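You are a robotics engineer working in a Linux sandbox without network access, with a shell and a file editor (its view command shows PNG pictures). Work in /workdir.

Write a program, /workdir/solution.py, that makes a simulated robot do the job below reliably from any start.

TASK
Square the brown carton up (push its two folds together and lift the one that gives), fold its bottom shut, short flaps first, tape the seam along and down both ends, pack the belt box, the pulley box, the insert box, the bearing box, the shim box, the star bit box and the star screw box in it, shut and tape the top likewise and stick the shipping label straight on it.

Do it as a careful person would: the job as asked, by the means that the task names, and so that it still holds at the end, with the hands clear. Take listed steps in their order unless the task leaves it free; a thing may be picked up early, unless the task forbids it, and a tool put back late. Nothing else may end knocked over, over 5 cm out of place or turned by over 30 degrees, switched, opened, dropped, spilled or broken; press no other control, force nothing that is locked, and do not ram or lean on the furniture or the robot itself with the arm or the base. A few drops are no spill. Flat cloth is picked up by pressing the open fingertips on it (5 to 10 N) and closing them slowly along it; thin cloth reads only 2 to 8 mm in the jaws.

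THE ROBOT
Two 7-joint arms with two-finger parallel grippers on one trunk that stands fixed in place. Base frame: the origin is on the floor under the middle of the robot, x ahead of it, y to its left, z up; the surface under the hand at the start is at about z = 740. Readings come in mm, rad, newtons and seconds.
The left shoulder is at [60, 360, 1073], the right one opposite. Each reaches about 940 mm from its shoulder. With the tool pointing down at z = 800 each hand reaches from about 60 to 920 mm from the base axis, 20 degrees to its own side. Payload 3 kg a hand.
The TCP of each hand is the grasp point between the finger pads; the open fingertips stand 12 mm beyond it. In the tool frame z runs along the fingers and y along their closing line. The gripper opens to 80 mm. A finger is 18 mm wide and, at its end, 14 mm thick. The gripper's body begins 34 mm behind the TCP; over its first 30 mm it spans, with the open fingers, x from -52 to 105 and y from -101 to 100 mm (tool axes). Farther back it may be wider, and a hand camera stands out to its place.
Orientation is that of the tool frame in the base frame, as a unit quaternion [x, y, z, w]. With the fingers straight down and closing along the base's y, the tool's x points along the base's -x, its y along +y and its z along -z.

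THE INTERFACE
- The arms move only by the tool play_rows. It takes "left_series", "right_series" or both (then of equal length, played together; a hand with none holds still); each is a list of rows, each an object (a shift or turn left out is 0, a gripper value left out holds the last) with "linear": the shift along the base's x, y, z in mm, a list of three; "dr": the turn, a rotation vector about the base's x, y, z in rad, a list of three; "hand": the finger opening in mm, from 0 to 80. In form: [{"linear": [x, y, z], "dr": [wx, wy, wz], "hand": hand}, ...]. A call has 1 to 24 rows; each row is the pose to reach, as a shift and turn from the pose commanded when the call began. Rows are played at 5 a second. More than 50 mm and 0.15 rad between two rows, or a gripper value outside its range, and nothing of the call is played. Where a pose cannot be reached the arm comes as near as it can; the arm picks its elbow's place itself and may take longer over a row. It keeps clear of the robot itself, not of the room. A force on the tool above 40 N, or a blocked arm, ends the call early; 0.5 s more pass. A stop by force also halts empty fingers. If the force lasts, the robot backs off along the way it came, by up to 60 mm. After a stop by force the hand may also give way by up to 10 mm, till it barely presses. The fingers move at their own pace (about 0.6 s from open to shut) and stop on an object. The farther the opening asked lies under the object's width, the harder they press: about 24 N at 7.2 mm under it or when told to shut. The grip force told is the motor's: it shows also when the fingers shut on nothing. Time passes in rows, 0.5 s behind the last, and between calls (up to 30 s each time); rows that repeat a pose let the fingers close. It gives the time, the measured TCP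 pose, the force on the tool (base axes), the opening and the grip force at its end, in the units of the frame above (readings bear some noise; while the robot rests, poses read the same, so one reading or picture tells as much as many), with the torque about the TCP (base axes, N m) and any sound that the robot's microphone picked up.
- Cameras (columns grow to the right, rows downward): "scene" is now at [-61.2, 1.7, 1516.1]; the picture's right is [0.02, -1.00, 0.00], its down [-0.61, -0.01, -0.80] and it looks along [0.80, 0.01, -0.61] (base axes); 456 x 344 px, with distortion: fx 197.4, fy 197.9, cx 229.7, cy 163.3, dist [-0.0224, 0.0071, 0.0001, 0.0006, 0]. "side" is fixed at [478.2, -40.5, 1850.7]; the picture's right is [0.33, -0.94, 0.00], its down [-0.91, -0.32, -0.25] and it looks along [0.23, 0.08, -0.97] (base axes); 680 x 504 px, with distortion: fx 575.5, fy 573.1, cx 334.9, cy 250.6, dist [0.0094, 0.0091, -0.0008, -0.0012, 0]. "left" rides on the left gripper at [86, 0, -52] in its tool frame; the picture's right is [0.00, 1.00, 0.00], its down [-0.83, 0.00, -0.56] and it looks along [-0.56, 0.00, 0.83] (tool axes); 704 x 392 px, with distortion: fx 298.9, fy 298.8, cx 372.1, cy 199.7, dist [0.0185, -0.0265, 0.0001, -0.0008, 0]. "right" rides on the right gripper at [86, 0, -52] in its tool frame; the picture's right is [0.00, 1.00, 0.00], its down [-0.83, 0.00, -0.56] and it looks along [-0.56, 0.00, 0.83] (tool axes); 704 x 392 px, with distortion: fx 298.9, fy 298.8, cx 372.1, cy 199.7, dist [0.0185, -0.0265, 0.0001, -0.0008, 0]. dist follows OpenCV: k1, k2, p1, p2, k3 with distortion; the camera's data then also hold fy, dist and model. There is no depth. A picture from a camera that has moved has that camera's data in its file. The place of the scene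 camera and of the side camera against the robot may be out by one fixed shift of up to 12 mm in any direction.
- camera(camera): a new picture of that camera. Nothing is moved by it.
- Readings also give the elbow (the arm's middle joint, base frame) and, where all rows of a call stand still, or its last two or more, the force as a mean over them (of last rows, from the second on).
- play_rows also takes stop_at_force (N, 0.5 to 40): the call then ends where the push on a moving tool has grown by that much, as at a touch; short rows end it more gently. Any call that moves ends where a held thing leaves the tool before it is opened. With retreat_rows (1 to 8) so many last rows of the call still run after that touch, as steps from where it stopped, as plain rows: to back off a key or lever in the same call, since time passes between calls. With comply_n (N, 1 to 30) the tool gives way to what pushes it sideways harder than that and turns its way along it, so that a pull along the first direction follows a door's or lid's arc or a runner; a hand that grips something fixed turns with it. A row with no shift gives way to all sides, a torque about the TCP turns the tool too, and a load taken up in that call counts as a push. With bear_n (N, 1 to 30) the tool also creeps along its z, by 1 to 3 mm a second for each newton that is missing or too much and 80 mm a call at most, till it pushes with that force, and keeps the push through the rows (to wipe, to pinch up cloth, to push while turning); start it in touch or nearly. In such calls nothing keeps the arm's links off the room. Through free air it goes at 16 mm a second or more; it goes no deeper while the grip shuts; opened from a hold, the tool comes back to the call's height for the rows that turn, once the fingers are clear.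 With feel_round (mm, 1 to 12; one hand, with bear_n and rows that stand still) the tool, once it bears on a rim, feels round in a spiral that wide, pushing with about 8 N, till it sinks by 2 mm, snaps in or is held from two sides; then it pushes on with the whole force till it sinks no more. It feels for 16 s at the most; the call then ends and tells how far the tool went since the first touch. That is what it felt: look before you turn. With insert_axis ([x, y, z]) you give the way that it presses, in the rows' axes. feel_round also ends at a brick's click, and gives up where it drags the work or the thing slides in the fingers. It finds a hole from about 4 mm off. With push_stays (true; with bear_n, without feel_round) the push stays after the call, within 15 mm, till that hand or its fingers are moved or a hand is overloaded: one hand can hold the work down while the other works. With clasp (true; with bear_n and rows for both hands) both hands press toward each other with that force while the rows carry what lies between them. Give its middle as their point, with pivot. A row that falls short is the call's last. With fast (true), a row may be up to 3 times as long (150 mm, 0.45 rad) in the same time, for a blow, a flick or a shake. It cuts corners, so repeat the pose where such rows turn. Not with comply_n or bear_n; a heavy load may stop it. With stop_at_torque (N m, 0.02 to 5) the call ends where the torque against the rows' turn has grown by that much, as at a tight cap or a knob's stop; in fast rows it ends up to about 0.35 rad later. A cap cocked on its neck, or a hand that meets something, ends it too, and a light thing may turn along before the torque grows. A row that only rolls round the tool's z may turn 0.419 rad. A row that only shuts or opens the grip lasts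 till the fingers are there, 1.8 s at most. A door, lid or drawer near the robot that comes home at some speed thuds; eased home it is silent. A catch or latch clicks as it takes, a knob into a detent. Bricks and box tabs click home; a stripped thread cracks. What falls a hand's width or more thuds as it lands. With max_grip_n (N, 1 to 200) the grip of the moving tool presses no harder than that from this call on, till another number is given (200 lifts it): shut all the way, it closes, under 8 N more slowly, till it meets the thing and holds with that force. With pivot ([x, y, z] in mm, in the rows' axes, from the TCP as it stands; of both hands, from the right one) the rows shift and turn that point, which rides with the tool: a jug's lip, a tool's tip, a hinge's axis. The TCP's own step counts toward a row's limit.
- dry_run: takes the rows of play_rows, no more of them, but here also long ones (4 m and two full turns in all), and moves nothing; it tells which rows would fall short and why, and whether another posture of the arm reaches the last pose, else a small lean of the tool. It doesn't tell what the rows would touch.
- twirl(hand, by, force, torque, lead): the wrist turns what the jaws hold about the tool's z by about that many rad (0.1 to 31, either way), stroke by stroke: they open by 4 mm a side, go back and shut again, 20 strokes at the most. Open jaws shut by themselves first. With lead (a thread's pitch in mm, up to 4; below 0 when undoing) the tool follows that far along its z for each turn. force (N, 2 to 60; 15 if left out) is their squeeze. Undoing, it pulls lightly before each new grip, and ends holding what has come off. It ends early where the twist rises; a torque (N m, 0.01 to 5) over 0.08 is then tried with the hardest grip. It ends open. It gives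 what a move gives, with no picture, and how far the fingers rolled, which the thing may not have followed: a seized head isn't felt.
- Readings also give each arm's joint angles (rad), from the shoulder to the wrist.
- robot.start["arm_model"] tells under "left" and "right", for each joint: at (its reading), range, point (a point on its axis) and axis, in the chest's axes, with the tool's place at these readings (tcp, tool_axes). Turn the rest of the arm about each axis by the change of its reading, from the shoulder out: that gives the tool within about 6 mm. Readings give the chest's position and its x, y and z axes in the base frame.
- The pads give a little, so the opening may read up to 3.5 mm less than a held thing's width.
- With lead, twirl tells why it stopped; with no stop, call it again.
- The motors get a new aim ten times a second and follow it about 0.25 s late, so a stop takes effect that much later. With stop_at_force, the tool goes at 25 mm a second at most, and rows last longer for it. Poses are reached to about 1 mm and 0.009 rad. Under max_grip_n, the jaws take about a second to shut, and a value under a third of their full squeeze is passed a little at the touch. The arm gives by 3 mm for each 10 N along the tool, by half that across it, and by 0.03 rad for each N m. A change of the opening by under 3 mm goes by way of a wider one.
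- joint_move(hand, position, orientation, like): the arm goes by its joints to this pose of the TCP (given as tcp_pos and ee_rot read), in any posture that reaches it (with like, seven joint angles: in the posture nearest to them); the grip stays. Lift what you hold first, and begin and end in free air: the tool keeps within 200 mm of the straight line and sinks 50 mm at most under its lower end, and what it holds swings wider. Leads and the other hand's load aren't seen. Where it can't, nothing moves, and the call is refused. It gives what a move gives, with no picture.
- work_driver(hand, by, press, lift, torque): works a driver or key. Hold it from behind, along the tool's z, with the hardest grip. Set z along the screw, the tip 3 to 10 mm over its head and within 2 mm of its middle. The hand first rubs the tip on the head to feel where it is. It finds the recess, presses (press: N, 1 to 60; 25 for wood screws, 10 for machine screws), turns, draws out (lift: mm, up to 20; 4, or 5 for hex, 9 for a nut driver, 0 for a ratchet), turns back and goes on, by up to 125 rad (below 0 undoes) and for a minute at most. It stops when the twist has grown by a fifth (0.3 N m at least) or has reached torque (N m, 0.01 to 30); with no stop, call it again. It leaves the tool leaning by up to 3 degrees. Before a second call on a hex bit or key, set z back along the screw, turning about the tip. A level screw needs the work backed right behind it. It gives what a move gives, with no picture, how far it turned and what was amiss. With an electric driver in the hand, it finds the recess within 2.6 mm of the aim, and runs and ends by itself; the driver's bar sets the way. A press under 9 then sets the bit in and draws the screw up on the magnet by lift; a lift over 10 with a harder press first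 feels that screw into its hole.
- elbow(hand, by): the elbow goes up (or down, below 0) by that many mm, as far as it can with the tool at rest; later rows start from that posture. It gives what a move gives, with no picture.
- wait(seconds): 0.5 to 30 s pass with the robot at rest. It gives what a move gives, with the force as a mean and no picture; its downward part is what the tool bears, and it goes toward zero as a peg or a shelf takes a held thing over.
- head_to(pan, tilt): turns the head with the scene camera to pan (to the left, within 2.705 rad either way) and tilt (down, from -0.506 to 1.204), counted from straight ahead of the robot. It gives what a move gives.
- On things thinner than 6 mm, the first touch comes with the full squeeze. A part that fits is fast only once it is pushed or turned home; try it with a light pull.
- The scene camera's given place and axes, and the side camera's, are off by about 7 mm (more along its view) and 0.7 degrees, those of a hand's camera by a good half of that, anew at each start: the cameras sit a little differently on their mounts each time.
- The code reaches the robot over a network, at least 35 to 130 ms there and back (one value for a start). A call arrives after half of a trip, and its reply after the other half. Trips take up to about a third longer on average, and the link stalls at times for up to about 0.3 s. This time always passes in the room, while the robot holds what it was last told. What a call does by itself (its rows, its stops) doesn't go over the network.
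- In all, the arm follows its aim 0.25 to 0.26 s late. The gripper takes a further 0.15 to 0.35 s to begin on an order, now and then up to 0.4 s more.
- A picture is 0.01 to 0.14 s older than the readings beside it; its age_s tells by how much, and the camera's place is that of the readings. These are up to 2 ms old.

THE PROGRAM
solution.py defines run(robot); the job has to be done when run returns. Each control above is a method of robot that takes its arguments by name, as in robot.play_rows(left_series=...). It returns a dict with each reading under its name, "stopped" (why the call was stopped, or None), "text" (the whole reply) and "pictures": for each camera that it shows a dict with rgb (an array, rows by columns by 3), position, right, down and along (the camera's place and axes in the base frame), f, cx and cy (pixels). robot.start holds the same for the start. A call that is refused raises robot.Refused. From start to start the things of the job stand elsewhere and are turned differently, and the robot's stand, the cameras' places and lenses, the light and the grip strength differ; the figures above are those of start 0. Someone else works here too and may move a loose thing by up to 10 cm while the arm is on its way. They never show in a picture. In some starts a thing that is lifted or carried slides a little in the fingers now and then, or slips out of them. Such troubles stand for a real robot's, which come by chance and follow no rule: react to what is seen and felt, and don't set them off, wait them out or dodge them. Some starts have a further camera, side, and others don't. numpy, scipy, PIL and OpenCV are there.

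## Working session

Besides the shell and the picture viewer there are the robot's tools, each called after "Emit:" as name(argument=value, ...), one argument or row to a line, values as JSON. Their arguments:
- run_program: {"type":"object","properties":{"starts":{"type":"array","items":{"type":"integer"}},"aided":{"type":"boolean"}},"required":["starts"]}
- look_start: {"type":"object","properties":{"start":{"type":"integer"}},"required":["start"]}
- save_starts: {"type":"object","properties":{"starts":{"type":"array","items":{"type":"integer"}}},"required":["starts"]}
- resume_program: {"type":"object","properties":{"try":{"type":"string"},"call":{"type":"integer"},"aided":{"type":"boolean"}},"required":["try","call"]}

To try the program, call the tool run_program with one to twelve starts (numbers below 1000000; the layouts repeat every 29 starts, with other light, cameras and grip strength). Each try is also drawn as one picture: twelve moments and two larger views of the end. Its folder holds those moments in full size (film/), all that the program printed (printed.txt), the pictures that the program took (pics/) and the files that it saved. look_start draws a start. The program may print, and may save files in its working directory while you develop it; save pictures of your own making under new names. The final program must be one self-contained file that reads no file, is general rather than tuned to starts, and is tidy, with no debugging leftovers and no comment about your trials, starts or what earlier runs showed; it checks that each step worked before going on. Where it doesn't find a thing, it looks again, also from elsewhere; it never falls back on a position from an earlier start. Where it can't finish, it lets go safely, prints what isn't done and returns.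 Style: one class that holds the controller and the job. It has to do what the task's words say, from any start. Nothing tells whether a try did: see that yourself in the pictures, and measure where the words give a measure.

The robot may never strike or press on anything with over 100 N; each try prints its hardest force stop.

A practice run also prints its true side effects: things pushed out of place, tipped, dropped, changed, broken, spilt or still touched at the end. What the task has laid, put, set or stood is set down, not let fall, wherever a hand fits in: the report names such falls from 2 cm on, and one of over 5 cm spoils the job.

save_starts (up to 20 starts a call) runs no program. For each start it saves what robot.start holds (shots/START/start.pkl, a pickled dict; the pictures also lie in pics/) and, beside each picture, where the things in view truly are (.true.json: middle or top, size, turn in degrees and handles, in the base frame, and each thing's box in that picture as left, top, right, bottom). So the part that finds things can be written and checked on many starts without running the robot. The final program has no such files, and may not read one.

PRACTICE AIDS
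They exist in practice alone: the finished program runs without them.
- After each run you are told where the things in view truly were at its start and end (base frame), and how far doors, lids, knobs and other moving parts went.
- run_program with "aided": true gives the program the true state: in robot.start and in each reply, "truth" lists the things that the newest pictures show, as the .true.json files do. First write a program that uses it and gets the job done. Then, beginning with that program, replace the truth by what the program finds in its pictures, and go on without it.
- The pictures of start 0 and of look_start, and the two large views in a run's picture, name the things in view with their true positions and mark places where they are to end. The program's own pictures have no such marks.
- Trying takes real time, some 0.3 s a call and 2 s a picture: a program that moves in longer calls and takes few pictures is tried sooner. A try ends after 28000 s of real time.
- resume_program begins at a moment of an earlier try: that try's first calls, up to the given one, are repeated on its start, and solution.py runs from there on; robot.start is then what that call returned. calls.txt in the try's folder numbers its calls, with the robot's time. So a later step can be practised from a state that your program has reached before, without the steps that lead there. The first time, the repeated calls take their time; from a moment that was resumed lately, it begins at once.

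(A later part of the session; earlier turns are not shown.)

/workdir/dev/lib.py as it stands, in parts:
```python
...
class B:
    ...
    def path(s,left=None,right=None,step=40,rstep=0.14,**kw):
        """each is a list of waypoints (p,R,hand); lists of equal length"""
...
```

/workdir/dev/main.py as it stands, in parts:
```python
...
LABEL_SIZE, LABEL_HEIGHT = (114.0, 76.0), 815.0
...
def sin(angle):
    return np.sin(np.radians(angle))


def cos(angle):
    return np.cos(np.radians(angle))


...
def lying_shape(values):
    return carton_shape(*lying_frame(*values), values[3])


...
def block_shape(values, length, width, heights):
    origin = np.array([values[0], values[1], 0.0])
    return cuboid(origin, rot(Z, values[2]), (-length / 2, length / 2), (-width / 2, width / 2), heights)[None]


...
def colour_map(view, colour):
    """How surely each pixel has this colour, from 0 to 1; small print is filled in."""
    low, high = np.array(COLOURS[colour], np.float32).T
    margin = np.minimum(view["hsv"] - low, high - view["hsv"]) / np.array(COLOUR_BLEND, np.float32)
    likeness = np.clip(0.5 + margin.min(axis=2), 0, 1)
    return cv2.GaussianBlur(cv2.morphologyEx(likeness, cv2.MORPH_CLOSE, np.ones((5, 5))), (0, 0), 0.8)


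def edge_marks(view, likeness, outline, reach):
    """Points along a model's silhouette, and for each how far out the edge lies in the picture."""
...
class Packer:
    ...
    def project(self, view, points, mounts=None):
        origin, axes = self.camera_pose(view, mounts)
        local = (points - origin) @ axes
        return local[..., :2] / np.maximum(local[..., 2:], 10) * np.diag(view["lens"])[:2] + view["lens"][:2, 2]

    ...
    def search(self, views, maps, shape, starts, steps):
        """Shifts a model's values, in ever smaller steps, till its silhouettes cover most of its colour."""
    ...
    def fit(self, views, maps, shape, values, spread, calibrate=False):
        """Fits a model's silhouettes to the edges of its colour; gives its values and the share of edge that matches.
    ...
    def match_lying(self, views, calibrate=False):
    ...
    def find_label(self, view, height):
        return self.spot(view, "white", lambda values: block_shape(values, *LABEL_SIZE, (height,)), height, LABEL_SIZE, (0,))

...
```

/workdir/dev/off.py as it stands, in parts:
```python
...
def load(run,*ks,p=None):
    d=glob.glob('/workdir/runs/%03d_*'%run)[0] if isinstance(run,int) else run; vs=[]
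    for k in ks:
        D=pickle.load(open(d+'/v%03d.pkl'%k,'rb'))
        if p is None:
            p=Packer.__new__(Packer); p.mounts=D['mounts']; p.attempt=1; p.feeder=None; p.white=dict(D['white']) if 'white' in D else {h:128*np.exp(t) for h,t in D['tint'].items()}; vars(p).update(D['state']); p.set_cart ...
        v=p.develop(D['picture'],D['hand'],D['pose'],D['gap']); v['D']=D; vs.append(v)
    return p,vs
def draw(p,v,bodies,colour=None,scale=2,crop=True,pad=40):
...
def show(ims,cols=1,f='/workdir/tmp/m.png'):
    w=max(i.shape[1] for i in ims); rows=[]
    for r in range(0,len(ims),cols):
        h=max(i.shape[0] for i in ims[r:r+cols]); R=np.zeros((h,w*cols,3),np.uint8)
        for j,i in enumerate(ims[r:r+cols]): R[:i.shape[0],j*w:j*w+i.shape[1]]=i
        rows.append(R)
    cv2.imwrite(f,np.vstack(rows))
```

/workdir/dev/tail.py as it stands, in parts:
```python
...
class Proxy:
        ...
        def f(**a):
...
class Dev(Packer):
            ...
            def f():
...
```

```bash
cd /workdir; awk '$1>=574 && $1<=634' runs/115_start146/log.txt | grep "^[0-9]" | cut -c1-200 | grep -v "look:" | head -48; echo; awk '$1>=502 && $1<=540' runs/114_start175/log.txt | grep "lay_label\|take_label" | cut -c1-160; grep -n "label v\|stand v" runs/115_start146/log.txt | tail -22 | head -12; ls runs/115_start146/pics | grep png | sed -n '14,26p' | tr '\n' ' '
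```

```text
575 seek:536 t1136 [ 679.9  147.7 1068.6] F[0.1 0.2 0. ] g79.8 | [ 758.4 -352.1 1030.1] F[1.  0.9 1.4] g61.7 Tz-0.01 
578 take_label:1395 t1140 [ 679.7  147.2 1068.7] F[-0.3 -0.8 -0.4] g79.8 | [ 737.  -380.8 1001.7] F[-0.4 -0.7 -1. ] g61.7 Tz0.01 
579 take_label:1396 t1141 [ 679.5  147.5 1068.9] F[-0.4  0.5 -0.3] g79.8 | [ 746.  -382.8  891.5] F[-0.5 -0.7  0.5] g61.7 Tz0.00 
580 reach:293 t1144 [ 679.7  147.5 1068.8] F[-0.2  0.1  0.5] g79.8 | [ 774.9 -392.1  831.1] F[-0.2  1.5  0.6] g61.7 Tz0.02 
581 reach:293 t1146 [ 679.7  147.4 1068.7] F[ 0.2 -0.1  0.2] g79.8 | [ 814.1 -402.9  831. ] F[ 0.4 -0.2  0. ] g61.7 Tz0.03 
582 take_label:1400 t1148 [ 679.7  147.4 1068.7] F[-0.   0.1 -0. ] g79.8 | [ 814.1 -403.   831. ] F[ 0.  -0.1  0.2] g53.7 Tz-0.01 
583 take_label:1400 t1149 [ 679.6  147.5 1068.8] F[0.2 0.5 0.2] g79.8 | [ 810.9 -400.8  833.4] F[-4.5  1.   0.7] g40.2 Tz0.03 
584 take_label:1400 t1150 [ 679.7  147.4 1068.7] F[0.2 0.2 0.2] g79.8 | [ 809.9 -401.1  835.4] F[-0.3  0.4  0.8] g27.0 Tz-0.02 
585 take_label:1400 t1152 [ 679.7  147.4 1068.7] F[-0.6  0.4  0.8] g79.8 | [ 808.2 -400.   837. ] F[-0.5 -0.9  0.2] g14.3 Tz0.00 
586 take_label:1400 t1153 [ 679.7  147.4 1068.7] F[ 0.4 -0.4 -0.3] g79.8 | [ 806.1 -400.5  838.3] F[0.3 0.1 0. ] g6.3 Tz0.02 
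587 take_label:1401 t1155 [ 679.7  147.4 1068.7] F[-0.1 -0.1 -0. ] g79.8 | [ 805.9 -400.4  838.3] F[-0.1 -0.  -0.1] g0.0 Tz-0.05 
588 take_label:1403 t1158 [ 679.8  147.3 1068.6] F[-0.3 -0.4  0.3] g79.8 | [ 757.6 -387.1  922.8] F[ 0.1  0.9 -0.2] g4.2 Tz-0.01 
589 take_label:1404 t1160 [ 679.7  147.4 1068.7] F[ 0.2 -0.7 -0.3] g79.8 | [ 658.1 -248.   998.2] F[-0.1  0.8  0.4] g4.7 Tz0.01 
590 lay_label:1420 t1163 [ 679.6  147.5 1068.8] F[-0.2 -0.6 -0.6] g79.8 | [581.6 -30.9 915. ] F[0.6 0.2 0.2] g4.7 Tz0.00 
591 lay_label:1421 t1166 [ 679.8  147.5 1068.6] F[-0.3  0.2  0.3] g79.8 | [561.2 -28.2 876.9] F[ 0.1 -0.5 -0.1] g4.7 Tz-0.01 
592 lay_label:1422 t1168 [708.5  46.6 974.9] F[ 1.2  0.2 -0.1] g0.0 | [561.  -28.2 877.2] F[-0.5 -0.9  0.2] g4.7 Tz-0.01 
593 press_label:1409 t1170 [654.1 -41.  870.1] F[ 0.7  0.  -1. ] g0.0 | [561.3 -28.4 877. ] F[ 0.4 -0.2 -0.1] g4.8 Tz-0.02 
594 press_label:1410 t1171 [652.5 -41.3 861.4] F[-0.3 -1.2 -0.6] g0.0 | [561.3 -28.4 876.9] F[-0.6  0.3 -0.2] g4.8 Tz-0.00 ["stopped in row 5 (left hand): the force on the tool changed by as much as w
595 press:312 t1172 [652.5 -41.2 861.7] F[-0.2  0.1  0.8] g0.0 | [561.4 -28.4 876.9] F[ 0.4 -0.1 -0.6] g4.8 Tz0.02 
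596 press:316 t1173 [652.5 -41.1 860.5] F[-2.   1.5  6.5] g0.0 | [561.9 -28.5 876.3] F[ 2.9 -0.1 -2.2] g4.8 Tz-0.02 
597 press:312 t1174 [652.5 -41.2 860.6] F[-2.3  1.1  6. ] g0.0 | [561.8 -28.4 876.4] F[ 2.3 -0.3 -1.8] g4.8 Tz-0.07 
598 press:316 t1175 [652.7 -41.6 859.8] F[-6.3  2.2 11.6] g0.0 | [562.1 -28.5 876. ] F[ 3.   0.6 -0.3] g4.8 Tz0.01 
599 press:312 t1176 [652.8 -41.8 859.8] F[-5.2  2.  11. ] g0.0 | [562.2 -28.5 876. ] F[ 3.3 -0.2  0.2] g4.8 Tz-0.04 
600 lay_label:1424 t1178 [653.2 -42.  859.7] F[-4.1  1.1 11.1] g0.0 | [563.1 -29.5 875.4] F[ 5.4  0.3 -5.2] g16.0 Tz-0.02 
601 lay_label:1425 t1182 [653.2 -42.2 858.8] F[-3.1  0.9  8.9] g0.0 | [516.  -21.1 887.3] F[0.2 0.6 0.1] g16.0 Tz0.02 
602 lay_label:1426 t1185 [653.3 -42.3 858.8] F[-2.2  0.4  8.9] g0.0 | [ 600.1 -330.2 1049.9] F[ 0.  -0.9  0.1] g16.1 Tz0.02 
603 lay_label:1428 t1186 [651.2 -41.3 894.1] F[-0.5 -0.9  0.6] g0.0 | [ 600.1 -330.6 1050. ] F[-0.1  0.8  0.7] g16.1 Tz-0.01 
604 park:324 t1190 [651.2 -41.6 894. ] F[-0.2 -0.3 -0.2] g0.0 | [ 560.  -329.9 1100.9] F[ 0.2  0.1 -0.6] g16.1 Tz0.00 
605 press_label:1409 t1191 [653.5 -42.9 872.5] F[-0.4 -0.2  0.9] g0.0 | [ 559.9 -330.  1100.8] F[-0.6 -0.6  0.4] g16.1 Tz0.01 
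606 press_label:1410 t1193 [653.5 -43.  858.8] F[-0.1  0.4 -0.7] g0.0 | [ 560.1 -329.9 1100.7] F[ 0.5 -0.1  0.3] g16.1 Tz0.03 ["stopped in row 6 (left hand): the force on the tool changed by as much a
607 press:312 t1194 [653.4 -43.1 858.8] F[0.1 0.3 0.2] g0.0 | [ 560.1 -329.9 1100.7] F[-0.  -0.3  0. ] g16.1 Tz0.02 
608 press:316 t1195 [653.4 -43.2 858.5] F[-1.9  2.4  9.5] g0.0 | [ 559.8 -329.9 1100.9] F[-0.4 -0.1  0.7] g16.1 Tz-0.01 
609 press:312 t1196 [653.4 -43.2 858.5] F[-3.4  2.4  9.4] g0.0 | [ 559.8 -329.9 1100.9] F[-0.3 -0.1 -0. ] g16.1 Tz-0.03 
610 press:316 t1197 [653.4 -43.2 858.5] F[-2.1  3.3 11.1] g0.0 | [ 559.8 -329.9 1100.9] F[ 0.8 -0.1 -0.6] g16.1 Tz-0.04 
611 press:312 t1198 [653.4 -43.2 858.5] F[-1.7  2.3 11.2] g0.0 | [ 559.8 -329.9 1100.9] F[ 0.3  0.1 -0.1] g16.1 Tz0.01 
612 stick_label:1449 t1199 [653.8 -43.  882. ] F[-1.3 -0.5 -0.4] g0.0 | [ 560.1 -330.  1100.7] F[-0.1 -0.2 -1. ] g16.1 Tz-0.02 
613 press_label:1409 t1200 [615.3 -36.6 872. ] F[ 0.3 -1.1 -0.8] g0.0 | [ 560.  -329.9 1100.7] F[-1.4  0.3  0.5] g16.1 Tz-0.02 
614 press_label:1410 t1202 [616.3 -36.2 859.1] F[1.1 0.  0.9] g0.0 | [ 560.1 -330.  1100.7] F[-0.1  0.5  0.1] g16.1 Tz-0.00 ["stopped in row 6 (left hand): the force on the tool changed by as much as 
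615 press:312 t1203 [616.1 -36.3 859.1] F[0.1 0.1 0.3] g0.0 | [ 560.  -330.  1100.7] F[0.  0.1 0.3] g16.1 Tz0.00 
616 press:316 t1204 [616.1 -36.4 858.8] F[-3.1  2.7 10.1] g0.0 | [ 559.8 -329.9 1100.9] F[-1.5  0.7 -0.6] g16.1 Tz-0.01 
617 press:312 t1205 [616.1 -36.4 858.8] F[-3.   2.5  9.9] g0.0 | [ 559.8 -329.9 1100.9] F[0.1 0.1 0.1] g16.1 Tz-0.01 
618 press:316 t1206 [616.1 -36.4 858.7] F[-4.   3.1 12. ] g0.0 | [ 559.7 -329.9 1100.9] F[-0.3  0.1 -0.2] g16.1 Tz-0.03 
619 press:312 t1207 [616.1 -36.4 858.7] F[-4.   3.2 12.2] g0.0 | [ 559.7 -329.9 1100.9] F[-0.1  0.1  0.3] g16.1 Tz-0.01 
620 stick_label:1449 t1208 [615.9 -37.1 880.8] F[-0.4 -0.4 -0.6] g0.0 | [ 560.3 -329.9 1100.6] F[ 0.1 -0.1  0.3] g16.1 Tz-0.03 
621 press_label:1409 t1209 [577.6 -30.3 872.4] F[ 0.2 -0.7  0.5] g0.0 | [ 560.  -329.7 1100.7] F[0.1 0.3 0.3] g16.1 Tz0.02 
622 press_label:1410 t1211 [577.5 -30.3 858.9] F[-0.4  0.3  0.8] g0.0 | [ 560.1 -330.  1100.7] F[-0.6  0.5 -0.3] g16.1 Tz0.02 ["stopped in row 6 (left hand): the force on the tool changed by as much a
623 press:312 t1212 [578.3 -29.5 858.9] F[-0.3 -0.2  0.2] g0.0 | [ 560.1 -330.  1100.7] F[-0.   0.1 -0.2] g16.1 Tz0.03 
624 press:316 t1213 [578.5 -30.  858.6] F[-3.4  4.5 10.4] g0.0 | [ 559.8 -329.9 1100.9] F[ 0.2 -0.2  0.5] g16.1 Tz0.00 

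511 take_label:1388 t999 [ 687.3  143.1 1070. ] F[ 0.1 -0.3  0.8] g79.8 | [ 737.4 -381.2 1002.1] F[-0.3 -0.1  0.1] g61.7 Tz-0.01 
512 take_label:1389 t1001 [ 687.4  143.5 1069.9] F[ 0.3 -0.2  0.1] g79.8 | [ 745.5 -382.7  893.8] F[ 0.3 -0.6 -0.1] g61.7 Tz-0.03 
515 take_label:1393 t1007 [ 687.4  143.6 1069.9] F[ 0.  -0.1  0. ] g79.8 | [ 814.6 -403.1  832.5] F[ 0.1 -0.1 -0.3] g53.7 Tz-0.03 
516 take_label:1393 t1009 [ 687.3  143.6 1070.1] F[0.6 0.7 0.8] g79.8 | [ 810.9 -401.8  833.1] F[-5.4  1.1  0.5] g40.7 Tz0.01 
517 take_label:1393 t1010 [ 687.4  143.6 1070. ] F[ 0.1  0.3 -1. ] g79.8 | [ 811.3 -402.5  835.9] F[ 0.6 -0.1  0.4] g26.8 Tz-0.01 
518 take_label:1393 t1011 [ 687.4  143.6 1069.9] F[0.5 0.8 0. ] g79.8 | [ 809.5 -402.6  837. ] F[ 0.  -0.6 -0.7] g13.6 Tz-0.00 
519 take_label:1393 t1013 [ 687.4  143.5 1070. ] F[ 0.2 -0.7  0. ] g79.8 | [ 807.2 -402.2  838.1] F[-0.3  0.   0.3] g5.1 Tz0.01 
520 take_label:1394 t1014 [ 687.4  143.6 1070. ] F[ 0.1 -0.1  0.1] g79.8 | [ 808.1 -402.7  839.8] F[ 1.8 -0.9  2.4] g0.2 Tz0.03 
521 take_label:1396 t1018 [ 687.4  143.5 1070. ] F[0.3 0.4 0.3] g79.8 | [ 760.2 -388.   923.1] F[-0.3  1.  -0.8] g0.2 Tz-0.00 
522 take_label:1397 t1020 [ 687.4  143.8 1070. ] F[ 0.2 -0.3  0. ] g79.8 | [ 659.3 -249.4  999.9] F[-0.7  0.4 -0.1] g0.2 Tz-0.01 
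523 lay_label:1413 t1022 [ 687.5  143.5 1069.9] F[ 0.9 -0.1  0.4] g79.8 | [582.9 -28.9 916.3] F[-0.9  0.   0.4] g0.2 Tz0.03 
524 lay_label:1414 t1026 [ 687.3  143.7 1070. ] F[-0.2  0.8 -0.2] g79.8 | [562.2 -24.3 877. ] F[-0.5  0.   0.2] g0.2 Tz-0.00 
525 lay_label:1415 t1028 [712.7  45.2 975.5] F[-0.3  0.  -0.5] g0.0 | [562.3 -24.2 877. ] F[ 0.2 -0.4  0.5] g0.2 Tz-0.02 
533 lay_label:1417 t1038 [655.  -42.9 859.4] F[-3.9  0.8 11. ] g0.0 | [562.1 -24.  877.1] F[ 0.5  0.1 -0.1] g16.2 Tz0.03 
534 lay_label:1418 t1042 [655.1 -42.9 859.4] F[-4.4  1.4 10.3] g0.0 | [518.  -15.8 887.9] F[ 0.1 -0.5  0.5] g16.2 Tz0.01 
535 lay_label:1419 t1046 [655.1 -42.9 859.4] F[-4.3  1.1 11.3] g0.0 | [ 598.3 -326.9 1050.6] F[-0.2  0.6  0.3] g16.2 Tz-0.01 
536 lay_label:1421 t1047 [654.1 -40.9 892.7] F[-0.6  0.7 -0.4] g0.0 | [ 598.6 -327.1 1050.3] F[ 0.   0.  -0.6] g16.2 Tz-0.02 
220:  shipping label v94 None  
223:  shipping label v95 None  
226:  shipping label v96 None  
234:  stand v98 [654.1  -4.7 -10.1] [ 95.8  95.8 117.  108.7]  m0.57
235:  shipping label v97 None  
236:  shipping label v98 None  
239:  shipping label v99 None  
242:  shipping label v100 None  
245:  shipping label v101 None  
253:  stand v103 [654.1  -5.2 -10.5] [ 96.2  95.8 116.4 108.4]  m0.56
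254:  shipping label v102 None  
255:  shipping label v103 None  
580_right.png 584_right.png 590_right.png 600_right.png 619_right.png 654_left.png 656_right.png 660_right.png 714_left.png 716_right.png 721_left.png 723_right.png 726_right.png 
```

```bash
cd /workdir; ls runs/115_start146/pics | grep png | tr '\n' ' '; ls runs/115_start146/film; python3 - <<'E'
import cv2,numpy as np
d='runs/115_start146/pics/'
import glob
fs=sorted(glob.glob(d+'*.png'))
sel=[f for f in fs if 655<int(f.split('/')[-1][:3])<727]
print(sel)
ims=[cv2.imread(f) for f in sel[:4]]
cv2.imwrite('tmp/m.png',np.vstack([np.hstack(ims[:2]),np.hstack(ims[2:4])]))
E
```

```text
520_left.png 522_right.png 525_right.png 528_right.png 531_right.png 544_right.png 547_right.png 550_right.png 565_right.png 568_right.png 571_right.png 574_left.png 576_right.png 580_right.png 584_right.png 590_right.png 600_right.png 619_right.png 654_left.png 656_right.png 660_right.png 714_left.png 716_right.png 721_left.png 723_right.png 726_right.png 729_right.png 732_right.png 737_left.png 739_right.png 742_right.png 745_right.png 749_right.png 754_left.png 756_right.png 759_right.png 762_right.png 765_right.png 770_left.png 772_right.png 775_right.png 778_right.png 781_right.png 786_left.png 788_right.png 791_right.png 794_right.png 797_right.png 802_left.png 805_right.png 00_0s.png
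01_35s.png
02_90s.png
03_147s.png
04_207s.png
05_328s.png
06_455s.png
07_700s.png
08_832s.png
09_975s.png
10_1198s.png
11_1330s.png
['runs/115_start146/pics/656_right.png', 'runs/115_start146/pics/660_right.png', 'runs/115_start146/pics/714_left.png', 'runs/115_start146/pics/716_right.png', 'runs/115_start146/pics/721_left.png', 'runs/115_start146/pics/723_right.png', 'runs/115_start146/pics/726_right.png']
```

View /workdir/tmp/m.png

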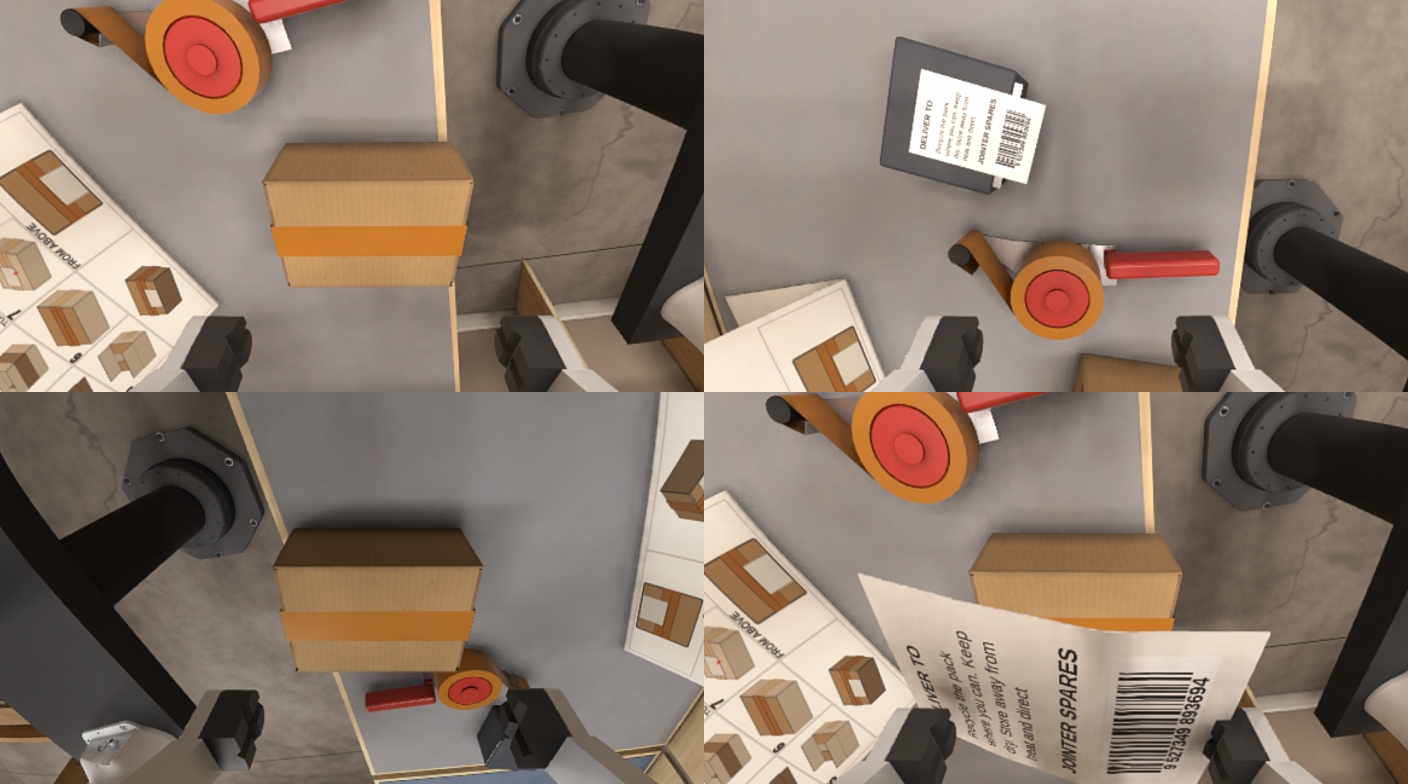

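```bash
cd /workdir; cat > tmp/t.py <<'E'
import glob,re,numpy as np
np.set_printoptions(precision=1,suppress=True)
LAB={0:(810,-419,-85),1:(852,-417,-106),2:(885,-400,-92),3:(757,-399,-118),4:(724,-432,-100)}
for d in sorted(glob.glob('runs/1[01]*_start*')+glob.glob('runs/08[89]_*')):
    try: L=[l for l in open(d+'/log.txt') if ' take_label:' in l]
    except: continue
    if len(L)<9: continue
    st=int(d.split('start')[1])%29; x,y,yaw=LAB.get(st,(845,-380,-90)); a=np.radians(yaw+90); ah=np.array([np.cos(a),np.sin(a)])
    R=[]
    for l in L[-8:]:
        r=l.split('|')[1]; m=re.findall(r'\[([^\]]*)\]',r); R.append((np.array(m[0].split(),float),np.array(m[1].split(),float),float(re.search(r' g([-\d.]+)',r).group(1))))
    p=R[0][0]
    print(d[5:],'L%d'%min(st,5),'al %.1f z %.1f'%((p[:2]-(x,y))@ah,p[2]),'F',' '.join('%5.1f'%(r[1][:2]@ah) for r in R[:6]),'Fz %.1f'%R[5][1][2],'gap',[r[2] for r in R[4:]])
E
python3 tmp/t.py
```

```text
088_start58 L0 al -49.3 z 853.9 F  -0.1  -0.1   0.3  -0.7  -0.5   1.7 Fz 2.3 gap [54.0, 0.3, 0.2, 0.2]
106_start11 L5 al -35.7 z 832.3 F  -0.9  -0.4   0.6   0.0  -0.3  -1.7 Fz -0.2 gap [6.4, 0.5, 0.5, 0.5]
106_start12 L5 al -34.9 z 832.7 F  -2.8   0.2  -4.9   0.1   0.3   0.7 Fz 1.1 gap [5.5, 0.5, 0.5, 0.5]
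106_start8 L5 al -34.8 z 831.3 F  -0.6   0.4   0.5   0.3  -0.8   0.4 Fz 0.1 gap [5.9, 0.4, 0.4, 0.4]
106_start87 L0 al -34.6 z 832.7 F  -0.7   0.3   0.3   0.6   0.1   0.2 Fz 0.1 gap [6.1, 0.7, 0.7, 0.7]
106_start9 L5 al -35.6 z 833.1 F  -2.1   0.0   0.2  -0.7   0.1  -0.2 Fz 0.2 gap [6.4, 0.6, 0.7, 0.6]
106_start90 L3 al -37.4 z 833.4 F  -0.3  -0.1   0.5   0.8  -1.2  -0.2 Fz 0.1 gap [5.7, 0.6, 0.6, 0.6]
110_start89 L2 al -36.9 z 831.8 F   0.0  -0.7  -0.2  -0.7   0.2   0.8 Fz 0.2 gap [5.6, 0.2, 0.2, 0.2]
111_start117 L1 al -39.9 z 832.4 F   0.1  -5.3   0.2  -0.1   0.5   1.6 Fz 2.2 gap [5.0, 0.5, 0.5, 0.5]
111_start118 L2 al -36.5 z 829.7 F  -0.0   0.7  -0.1  -0.3  -0.3   2.2 Fz 1.7 gap [5.8, 0.2, 0.3, 0.3]
111_start119 L3 al -36.3 z 834.1 F  -1.4  -1.1  -1.6  -0.3   0.0   0.2 Fz 0.0 gap [6.3, 0.2, 0.2, 0.2]
111_start120 L4 al -34.7 z 832.6 F  -2.0  -1.0  -0.8   0.5   0.4  -0.9 Fz 0.0 gap [6.3, 0.2, 0.2, 0.2]
111_start13 L5 al -34.8 z 831.3 F  -0.5  -0.4  -0.3   0.5  -0.2  -0.7 Fz -0.1 gap [5.9, 0.4, 0.4, 0.4]
111_start15 L5 al -35.5 z 833.1 F  -2.3   0.6  -0.3   0.0  -1.3   1.6 Fz 1.5 gap [6.5, 0.4, 0.4, 0.4]
111_start16 L5 al -35.1 z 833.1 F  -3.3   0.7   0.3  -0.4   0.3   0.2 Fz 0.4 gap [4.9, 0.6, 0.5, 0.5]
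111_start17 L5 al -34.8 z 832.8 F  -2.7   1.3  -1.4   1.2  -0.9   0.3 Fz 0.1 gap [6.6, 0.2, 0.2, 0.2]
114_start145 L0 al -35.2 z 832.4 F  -1.7  -0.6   0.5  -0.1   0.3   0.4 Fz -0.1 gap [5.2, 0.3, 0.3, 0.3]
114_start147 L2 al -35.8 z 831.5 F  -0.6   0.8   0.1   1.2   0.1  -0.6 Fz -0.0 gap [5.8, 0.4, 0.4, 0.4]
114_start148 L3 al -35.2 z 833.8 F  -0.5   0.4   0.0   0.6  -0.6   0.2 Fz 2.2 gap [5.7, 0.4, 0.4, 0.4]
114_start149 L4 al -35.2 z 833.0 F  -0.3  -4.3  -0.4   0.3  -0.5   0.5 Fz 0.1 gap [6.6, 0.6, 0.6, 0.6]
114_start174 L0 al -38.7 z 831.4 F  -0.2   0.6   0.7  -0.5   0.4   0.3 Fz -0.1 gap [6.2, 0.5, 0.5, 0.5]
114_start175 L1 al -39.8 z 832.5 F   0.1  -5.5   0.6   0.2  -0.3   2.0 Fz 2.4 gap [5.1, 0.2, 0.2, 0.2]
114_start176 L2 al -36.6 z 833.5 F  -1.9  -0.1   0.3  -0.7  -0.8   0.0 Fz 0.2 gap [6.5, 0.2, 0.2, 0.2]
114_start177 L3 al -36.6 z 832.1 F  -0.1  -3.1  -1.0  -0.2  -0.8   0.4 Fz -0.1 gap [6.4, 0.4, 0.4, 0.4]
114_start178 L4 al -35.8 z 831.3 F   0.1  -4.6   0.5  -0.0   0.1  -0.8 Fz -0.1 gap [6.7, 0.1, 0.1, 0.1]
114_start18 L5 al -35.0 z 831.7 F  -1.3  -1.1   0.4   0.1   0.1  -1.0 Fz 0.0 gap [6.1, 0.3, 0.3, 0.3]
114_start19 L5 al -35.8 z 832.6 F  -1.0   0.1   0.4  -0.1   0.3  -1.2 Fz -0.1 gap [6.2, 0.1, 0.1, 0.1]
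115_start146 L1 al -40.3 z 831.0 F   0.0  -4.6  -0.4  -0.2   0.3  -0.1 Fz -0.1 gap [6.3, 0.0, 4.2, 4.7]
```

```bash
cd /workdir; for d in runs/115_start146 runs/114_start175 runs/111_start117 runs/114_start174 runs/114_start145 runs/114_start147 runs/114_start148 runs/114_start149 runs/114_start18; do echo $d $(grep -A8 "== 17" $d/log.txt | grep "shipping label" | head -1); done; cat > tmp/t.py <<'E'
import sys,re; sys.path.insert(0,'dev')
from off import *
ims=[]
for d in ('runs/115_start146','runs/114_start175','runs/114_start174','runs/114_start18'):
    t=open(d+'/log.txt').read(); k=int(re.search(r'shipping label v(\d+)',t[t.index('== 17'):]).group(1))
    p,vs=load(d,k); pl=p.find_label(vs[0],LABEL_HEIGHT); print(pl)
    ims.append(draw(p,vs[0],block_shape(pl,*LABEL_SIZE,(LABEL_HEIGHT,)),None,3,True,22))
show(ims,2)
E
python3 tmp/t.py; grep -h -A12 '"shipping label"' shots/1/pics/*side.true.json shots/1/pics/*scene.true.json 2>/dev/null | tr -d ' \n' | cut -c1-400
```

```text
runs/115_start146 shipping label v84 [ 848.1 -412.5 164. 1. ]
runs/114_start175 shipping label v68 [ 848.9 -413.4 163.9 1. ]
runs/111_start117 shipping label v90 [ 848.6 -413.1 163.9 1. ]
runs/114_start174 shipping label v81 [ 810.9 -418.5 5.6 1. ]
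runs/114_start145 shipping label v67 [ 811.4 -419. 5.6 1. ]
runs/114_start147 shipping label v85 [ 885.2 -399.1 178. 1. ]
runs/114_start148 shipping label v84 [ 757.7 -397.2 151.7 0.9]
runs/114_start149 shipping label v67 [ 723.8 -431.8 170.5 1. ]
runs/114_start18 shipping label v67 [ 845.5 -379.1 180. 1. ]
[ 848.1 -412.5  164.     1. ]
[ 848.9 -413.4  163.9    1. ]
[ 810.9 -418.4    5.6    1. ]
[ 845.5 -379.1  180.     1. ]
{"time_s":0.0,"things":[{"name":"browncarton","centre":[668.0,97.0,742.0],"size":[220.0,101.0,4.0],"yaw":-91.0,"tilt":0,"foot_top_z":[740.0,743.0]},{"name":"beltbox","centre":[726.0,313.0,754.0],"size":[80.0,44.0,28.0],"yaw":-77.0,"tilt":0,"foot_top_z":[740.0,768.0],"box":[213,269,256,307]},{"name":"browncartoninside","top":[623.0,98.0,823.0],"size":[208.0,148.0],"yaw":-91.0},{"name":"pulleybox","
```

View /workdir/tmp/m.png

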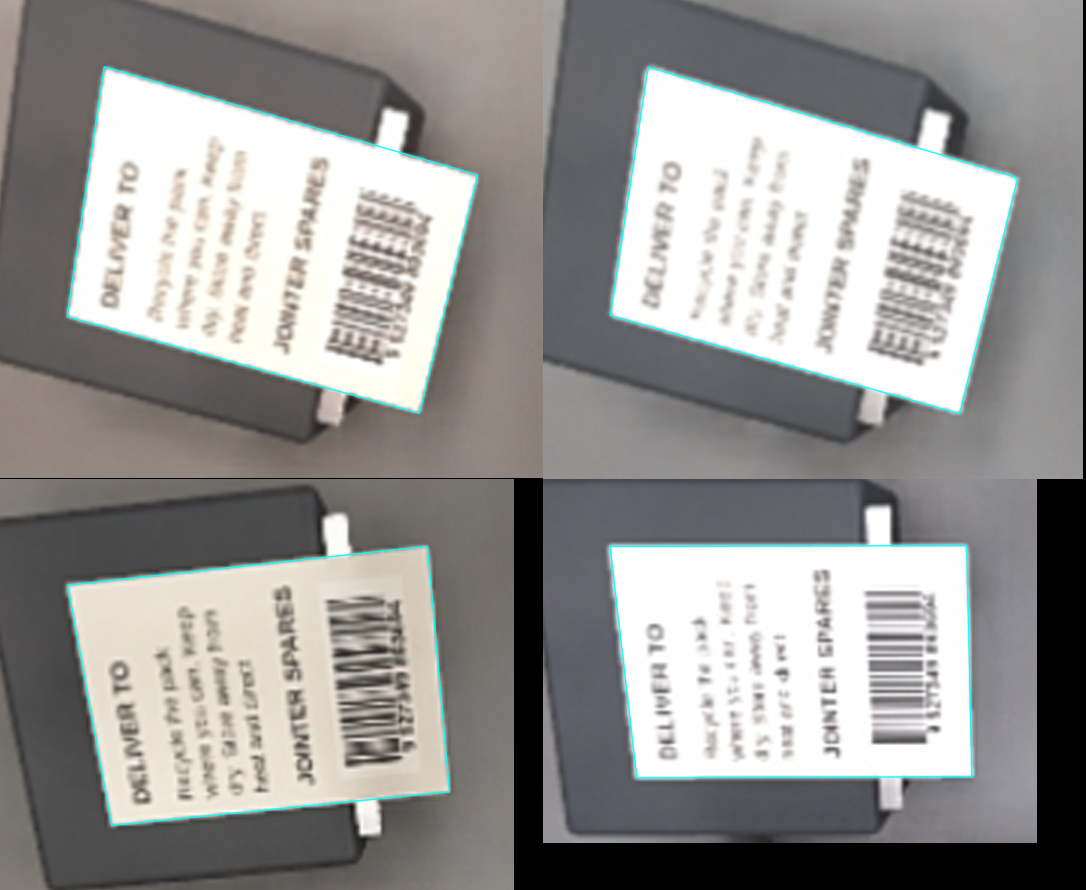

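```bash
cd /workdir; for d in runs/114_start*  runs/111_start117; do echo $d $(grep "lying v" $d/log.txt | head -1); done; cat > tmp/t.py <<'E'
import sys,re; sys.path.insert(0,'dev')
from off import *
d='runs/114_start146'
p,vs=load(d,*range(1,8)); p.mounts=np.zeros((2,6)); p.lying=None; m=p.match_lying(vs,True); print(p.lying,p.mounts,m)
show([draw(p,v,lying_shape(p.lying),'card',1,False) for v in vs[1:4]],1)
E
python3 tmp/t.py
```

```text
runs/114_start145 lying v6 [678. 138.5 -75.6 2. ] m0.73 [ 0.5 4.7 0.1 -0.2 0.2 -0. 0.7 1.2 -1. 0.1 -0.2 0.3]
runs/114_start146 lying v6 [664.5 95.8 -90.5 2.4] m0.65 [-1.6 3.4 8. 0. -0.3 0.3 5.8 0.7 10.1 0.8 -0.7 0. ]
runs/114_start147 lying v6 [669.7 126.6 -69.9 1.9] m0.74 [ 2.4 2.4 7.1 -0.2 0.2 0.3 1.2 3.2 8.2 -0.2 0.5 -0.1]
runs/114_start148 lying v6 [653.1 141.3 -78.2 2. ] m0.71 [-2.3 6.4 -0.4 -0. 0.2 0.4 -0.4 3.7 1.7 0.4 -0.1 -0.2]
runs/114_start149 lying v6 [710.7 88.8 -84.5 1.9] m0.74 [-3. 3. 2.5 -0.4 0.2 -0.2 -3.2 1.3 5.1 0.1 0. -0.3]
runs/114_start174 lying v6 [677.8 139. -75.7 1.9] m0.73 [ 0. 1.2 0.2 0.2 0.3 0.1 1.7 1.6 -9.1 -0.1 -0.1 0. ]
runs/114_start175 lying v6 [664.8 96. -90.6 2.5] m0.62 [ 3.6 3.6 3.7 0.1 -0.1 0.1 8.7 5.2 3.2 0.4 0. 0. ]
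runs/114_start176 lying v6 [669. 126.6 -69.9 2. ] m0.74 [-2.8 1. 1.8 0.1 -0.2 -0.3 -1.9 -3.4 2.9 0.1 -0.3 0. ]
runs/114_start177 lying v6 [653.1 140.4 -78.1 2.1] m0.72 [-1.1 -2.7 -1.8 0. 0.2 0.2 2.6 4.4 -2.7 -0. -0.2 0.6]
runs/114_start178 lying v6 [710.6 89. -84.6 2. ] m0.77 [ 5.1 -2. -3.5 -0.4 -0.1 0.5 1.1 -0.5 -2.2 0. 0.2 0.2]
runs/114_start18 lying v6 [725. 130.4 -90.2 1.9] m0.79 [ 5.1 -1.5 -4.8 -0.1 0.3 -0.1 -3.5 4.2 -4.1 -0. 0.3 0. ]
runs/114_start19 lying v6 [724.3 130.5 -90.3 1.9] m0.79 [ 0.9 3.2 -6.3 -0.4 -0.1 0.2 -3.3 2. -6.3 0.1 0.3 -0.1]
runs/111_start117 lying v6 [665.1 95.8 -90.6 2.3] m0.62 [ 1.6 1.1 -4.9 0.3 -0.3 0.2 6.3 6.2 0.5 0.4 -0.5 0.1]
[664.9  96.2 -90.5   2.4] [[-3.1 -0.3  7.9 -0.5 -0.1  0.3]
 [ 5.4  0.1  9.7  0.7 -0.7  0.1]] 0.6287244727150988
```

View /workdir/tmp/m.png

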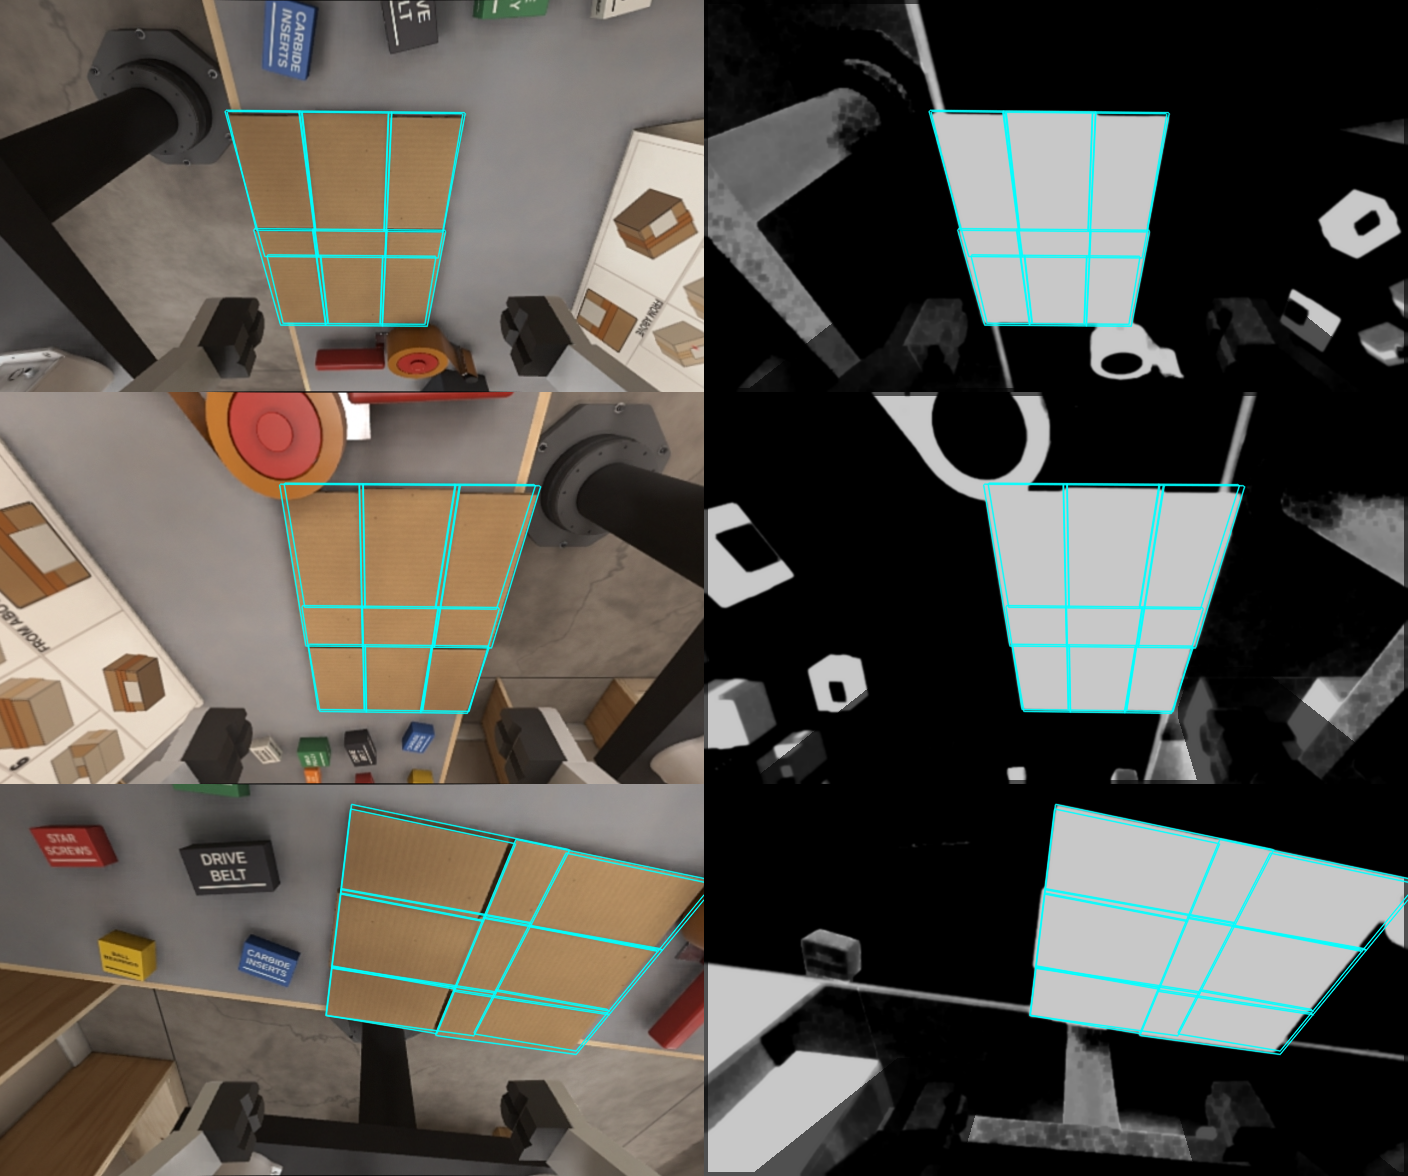

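```bash
cd /workdir; cat > tmp/t.py <<'E'
import sys,re; sys.path.insert(0,'dev')
from off import *
d='runs/114_start146'
p,vs=load(d,*range(1,7))
print([v['hand'] for v in vs])
true=np.array([668,97,-91,2.])
maps=[colour_map(v,'card') for v in vs]
for start in (true,true+(-3,-1,0.5,0)):
    p.mounts=np.zeros((2,6)); print(*p.fit(vs,maps,lying_shape,start,(10,10,5,0.3),True),p.mounts.ravel())
p.mounts=np.zeros((2,6)); p.lying=None; p.match_lying(vs,True)
ims=[]
for v,m in zip(vs,maps):
    o=p.project(v,lying_shape(p.lying)); ends,sh,n,t,ok=edge_marks(v,m,o,10); a,b=o.reshape(-1,2)[ends.T]; pts=a+sh*(b-a); r=np.sum((t-pts)*n,1)
    P=v['D']['picture']; im=cv2.undistort(P['rgb'],v['lens'],np.array(P['dist']))[:,:,::-1].copy()
    for q,nn,rr,k in zip(pts,n,r,ok):
        if k: cv2.line(im,tuple(q.round().astype(int)),tuple((q+5*rr*nn).round().astype(int)),(255,255,0),1)
        else: cv2.circle(im,tuple(q.round().astype(int)),1,(0,0,255),-1)
    ims.append(im)
show(ims,2)
E
python3 tmp/t.py
```

```text
[0, 0, 1, 0, 1, 1]
[664.5  95.8 -90.5   2.3] 0.6414868105515588 [-1.7  3.5  8.   0.  -0.3  0.3  5.8  0.7 10.1  0.8 -0.7  0. ]
[664.4  95.8 -90.5   2.4] 0.646141543382647 [-1.6  3.4  8.   0.  -0.3  0.3  5.8  0.7 10.1  0.8 -0.7  0. ]
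```

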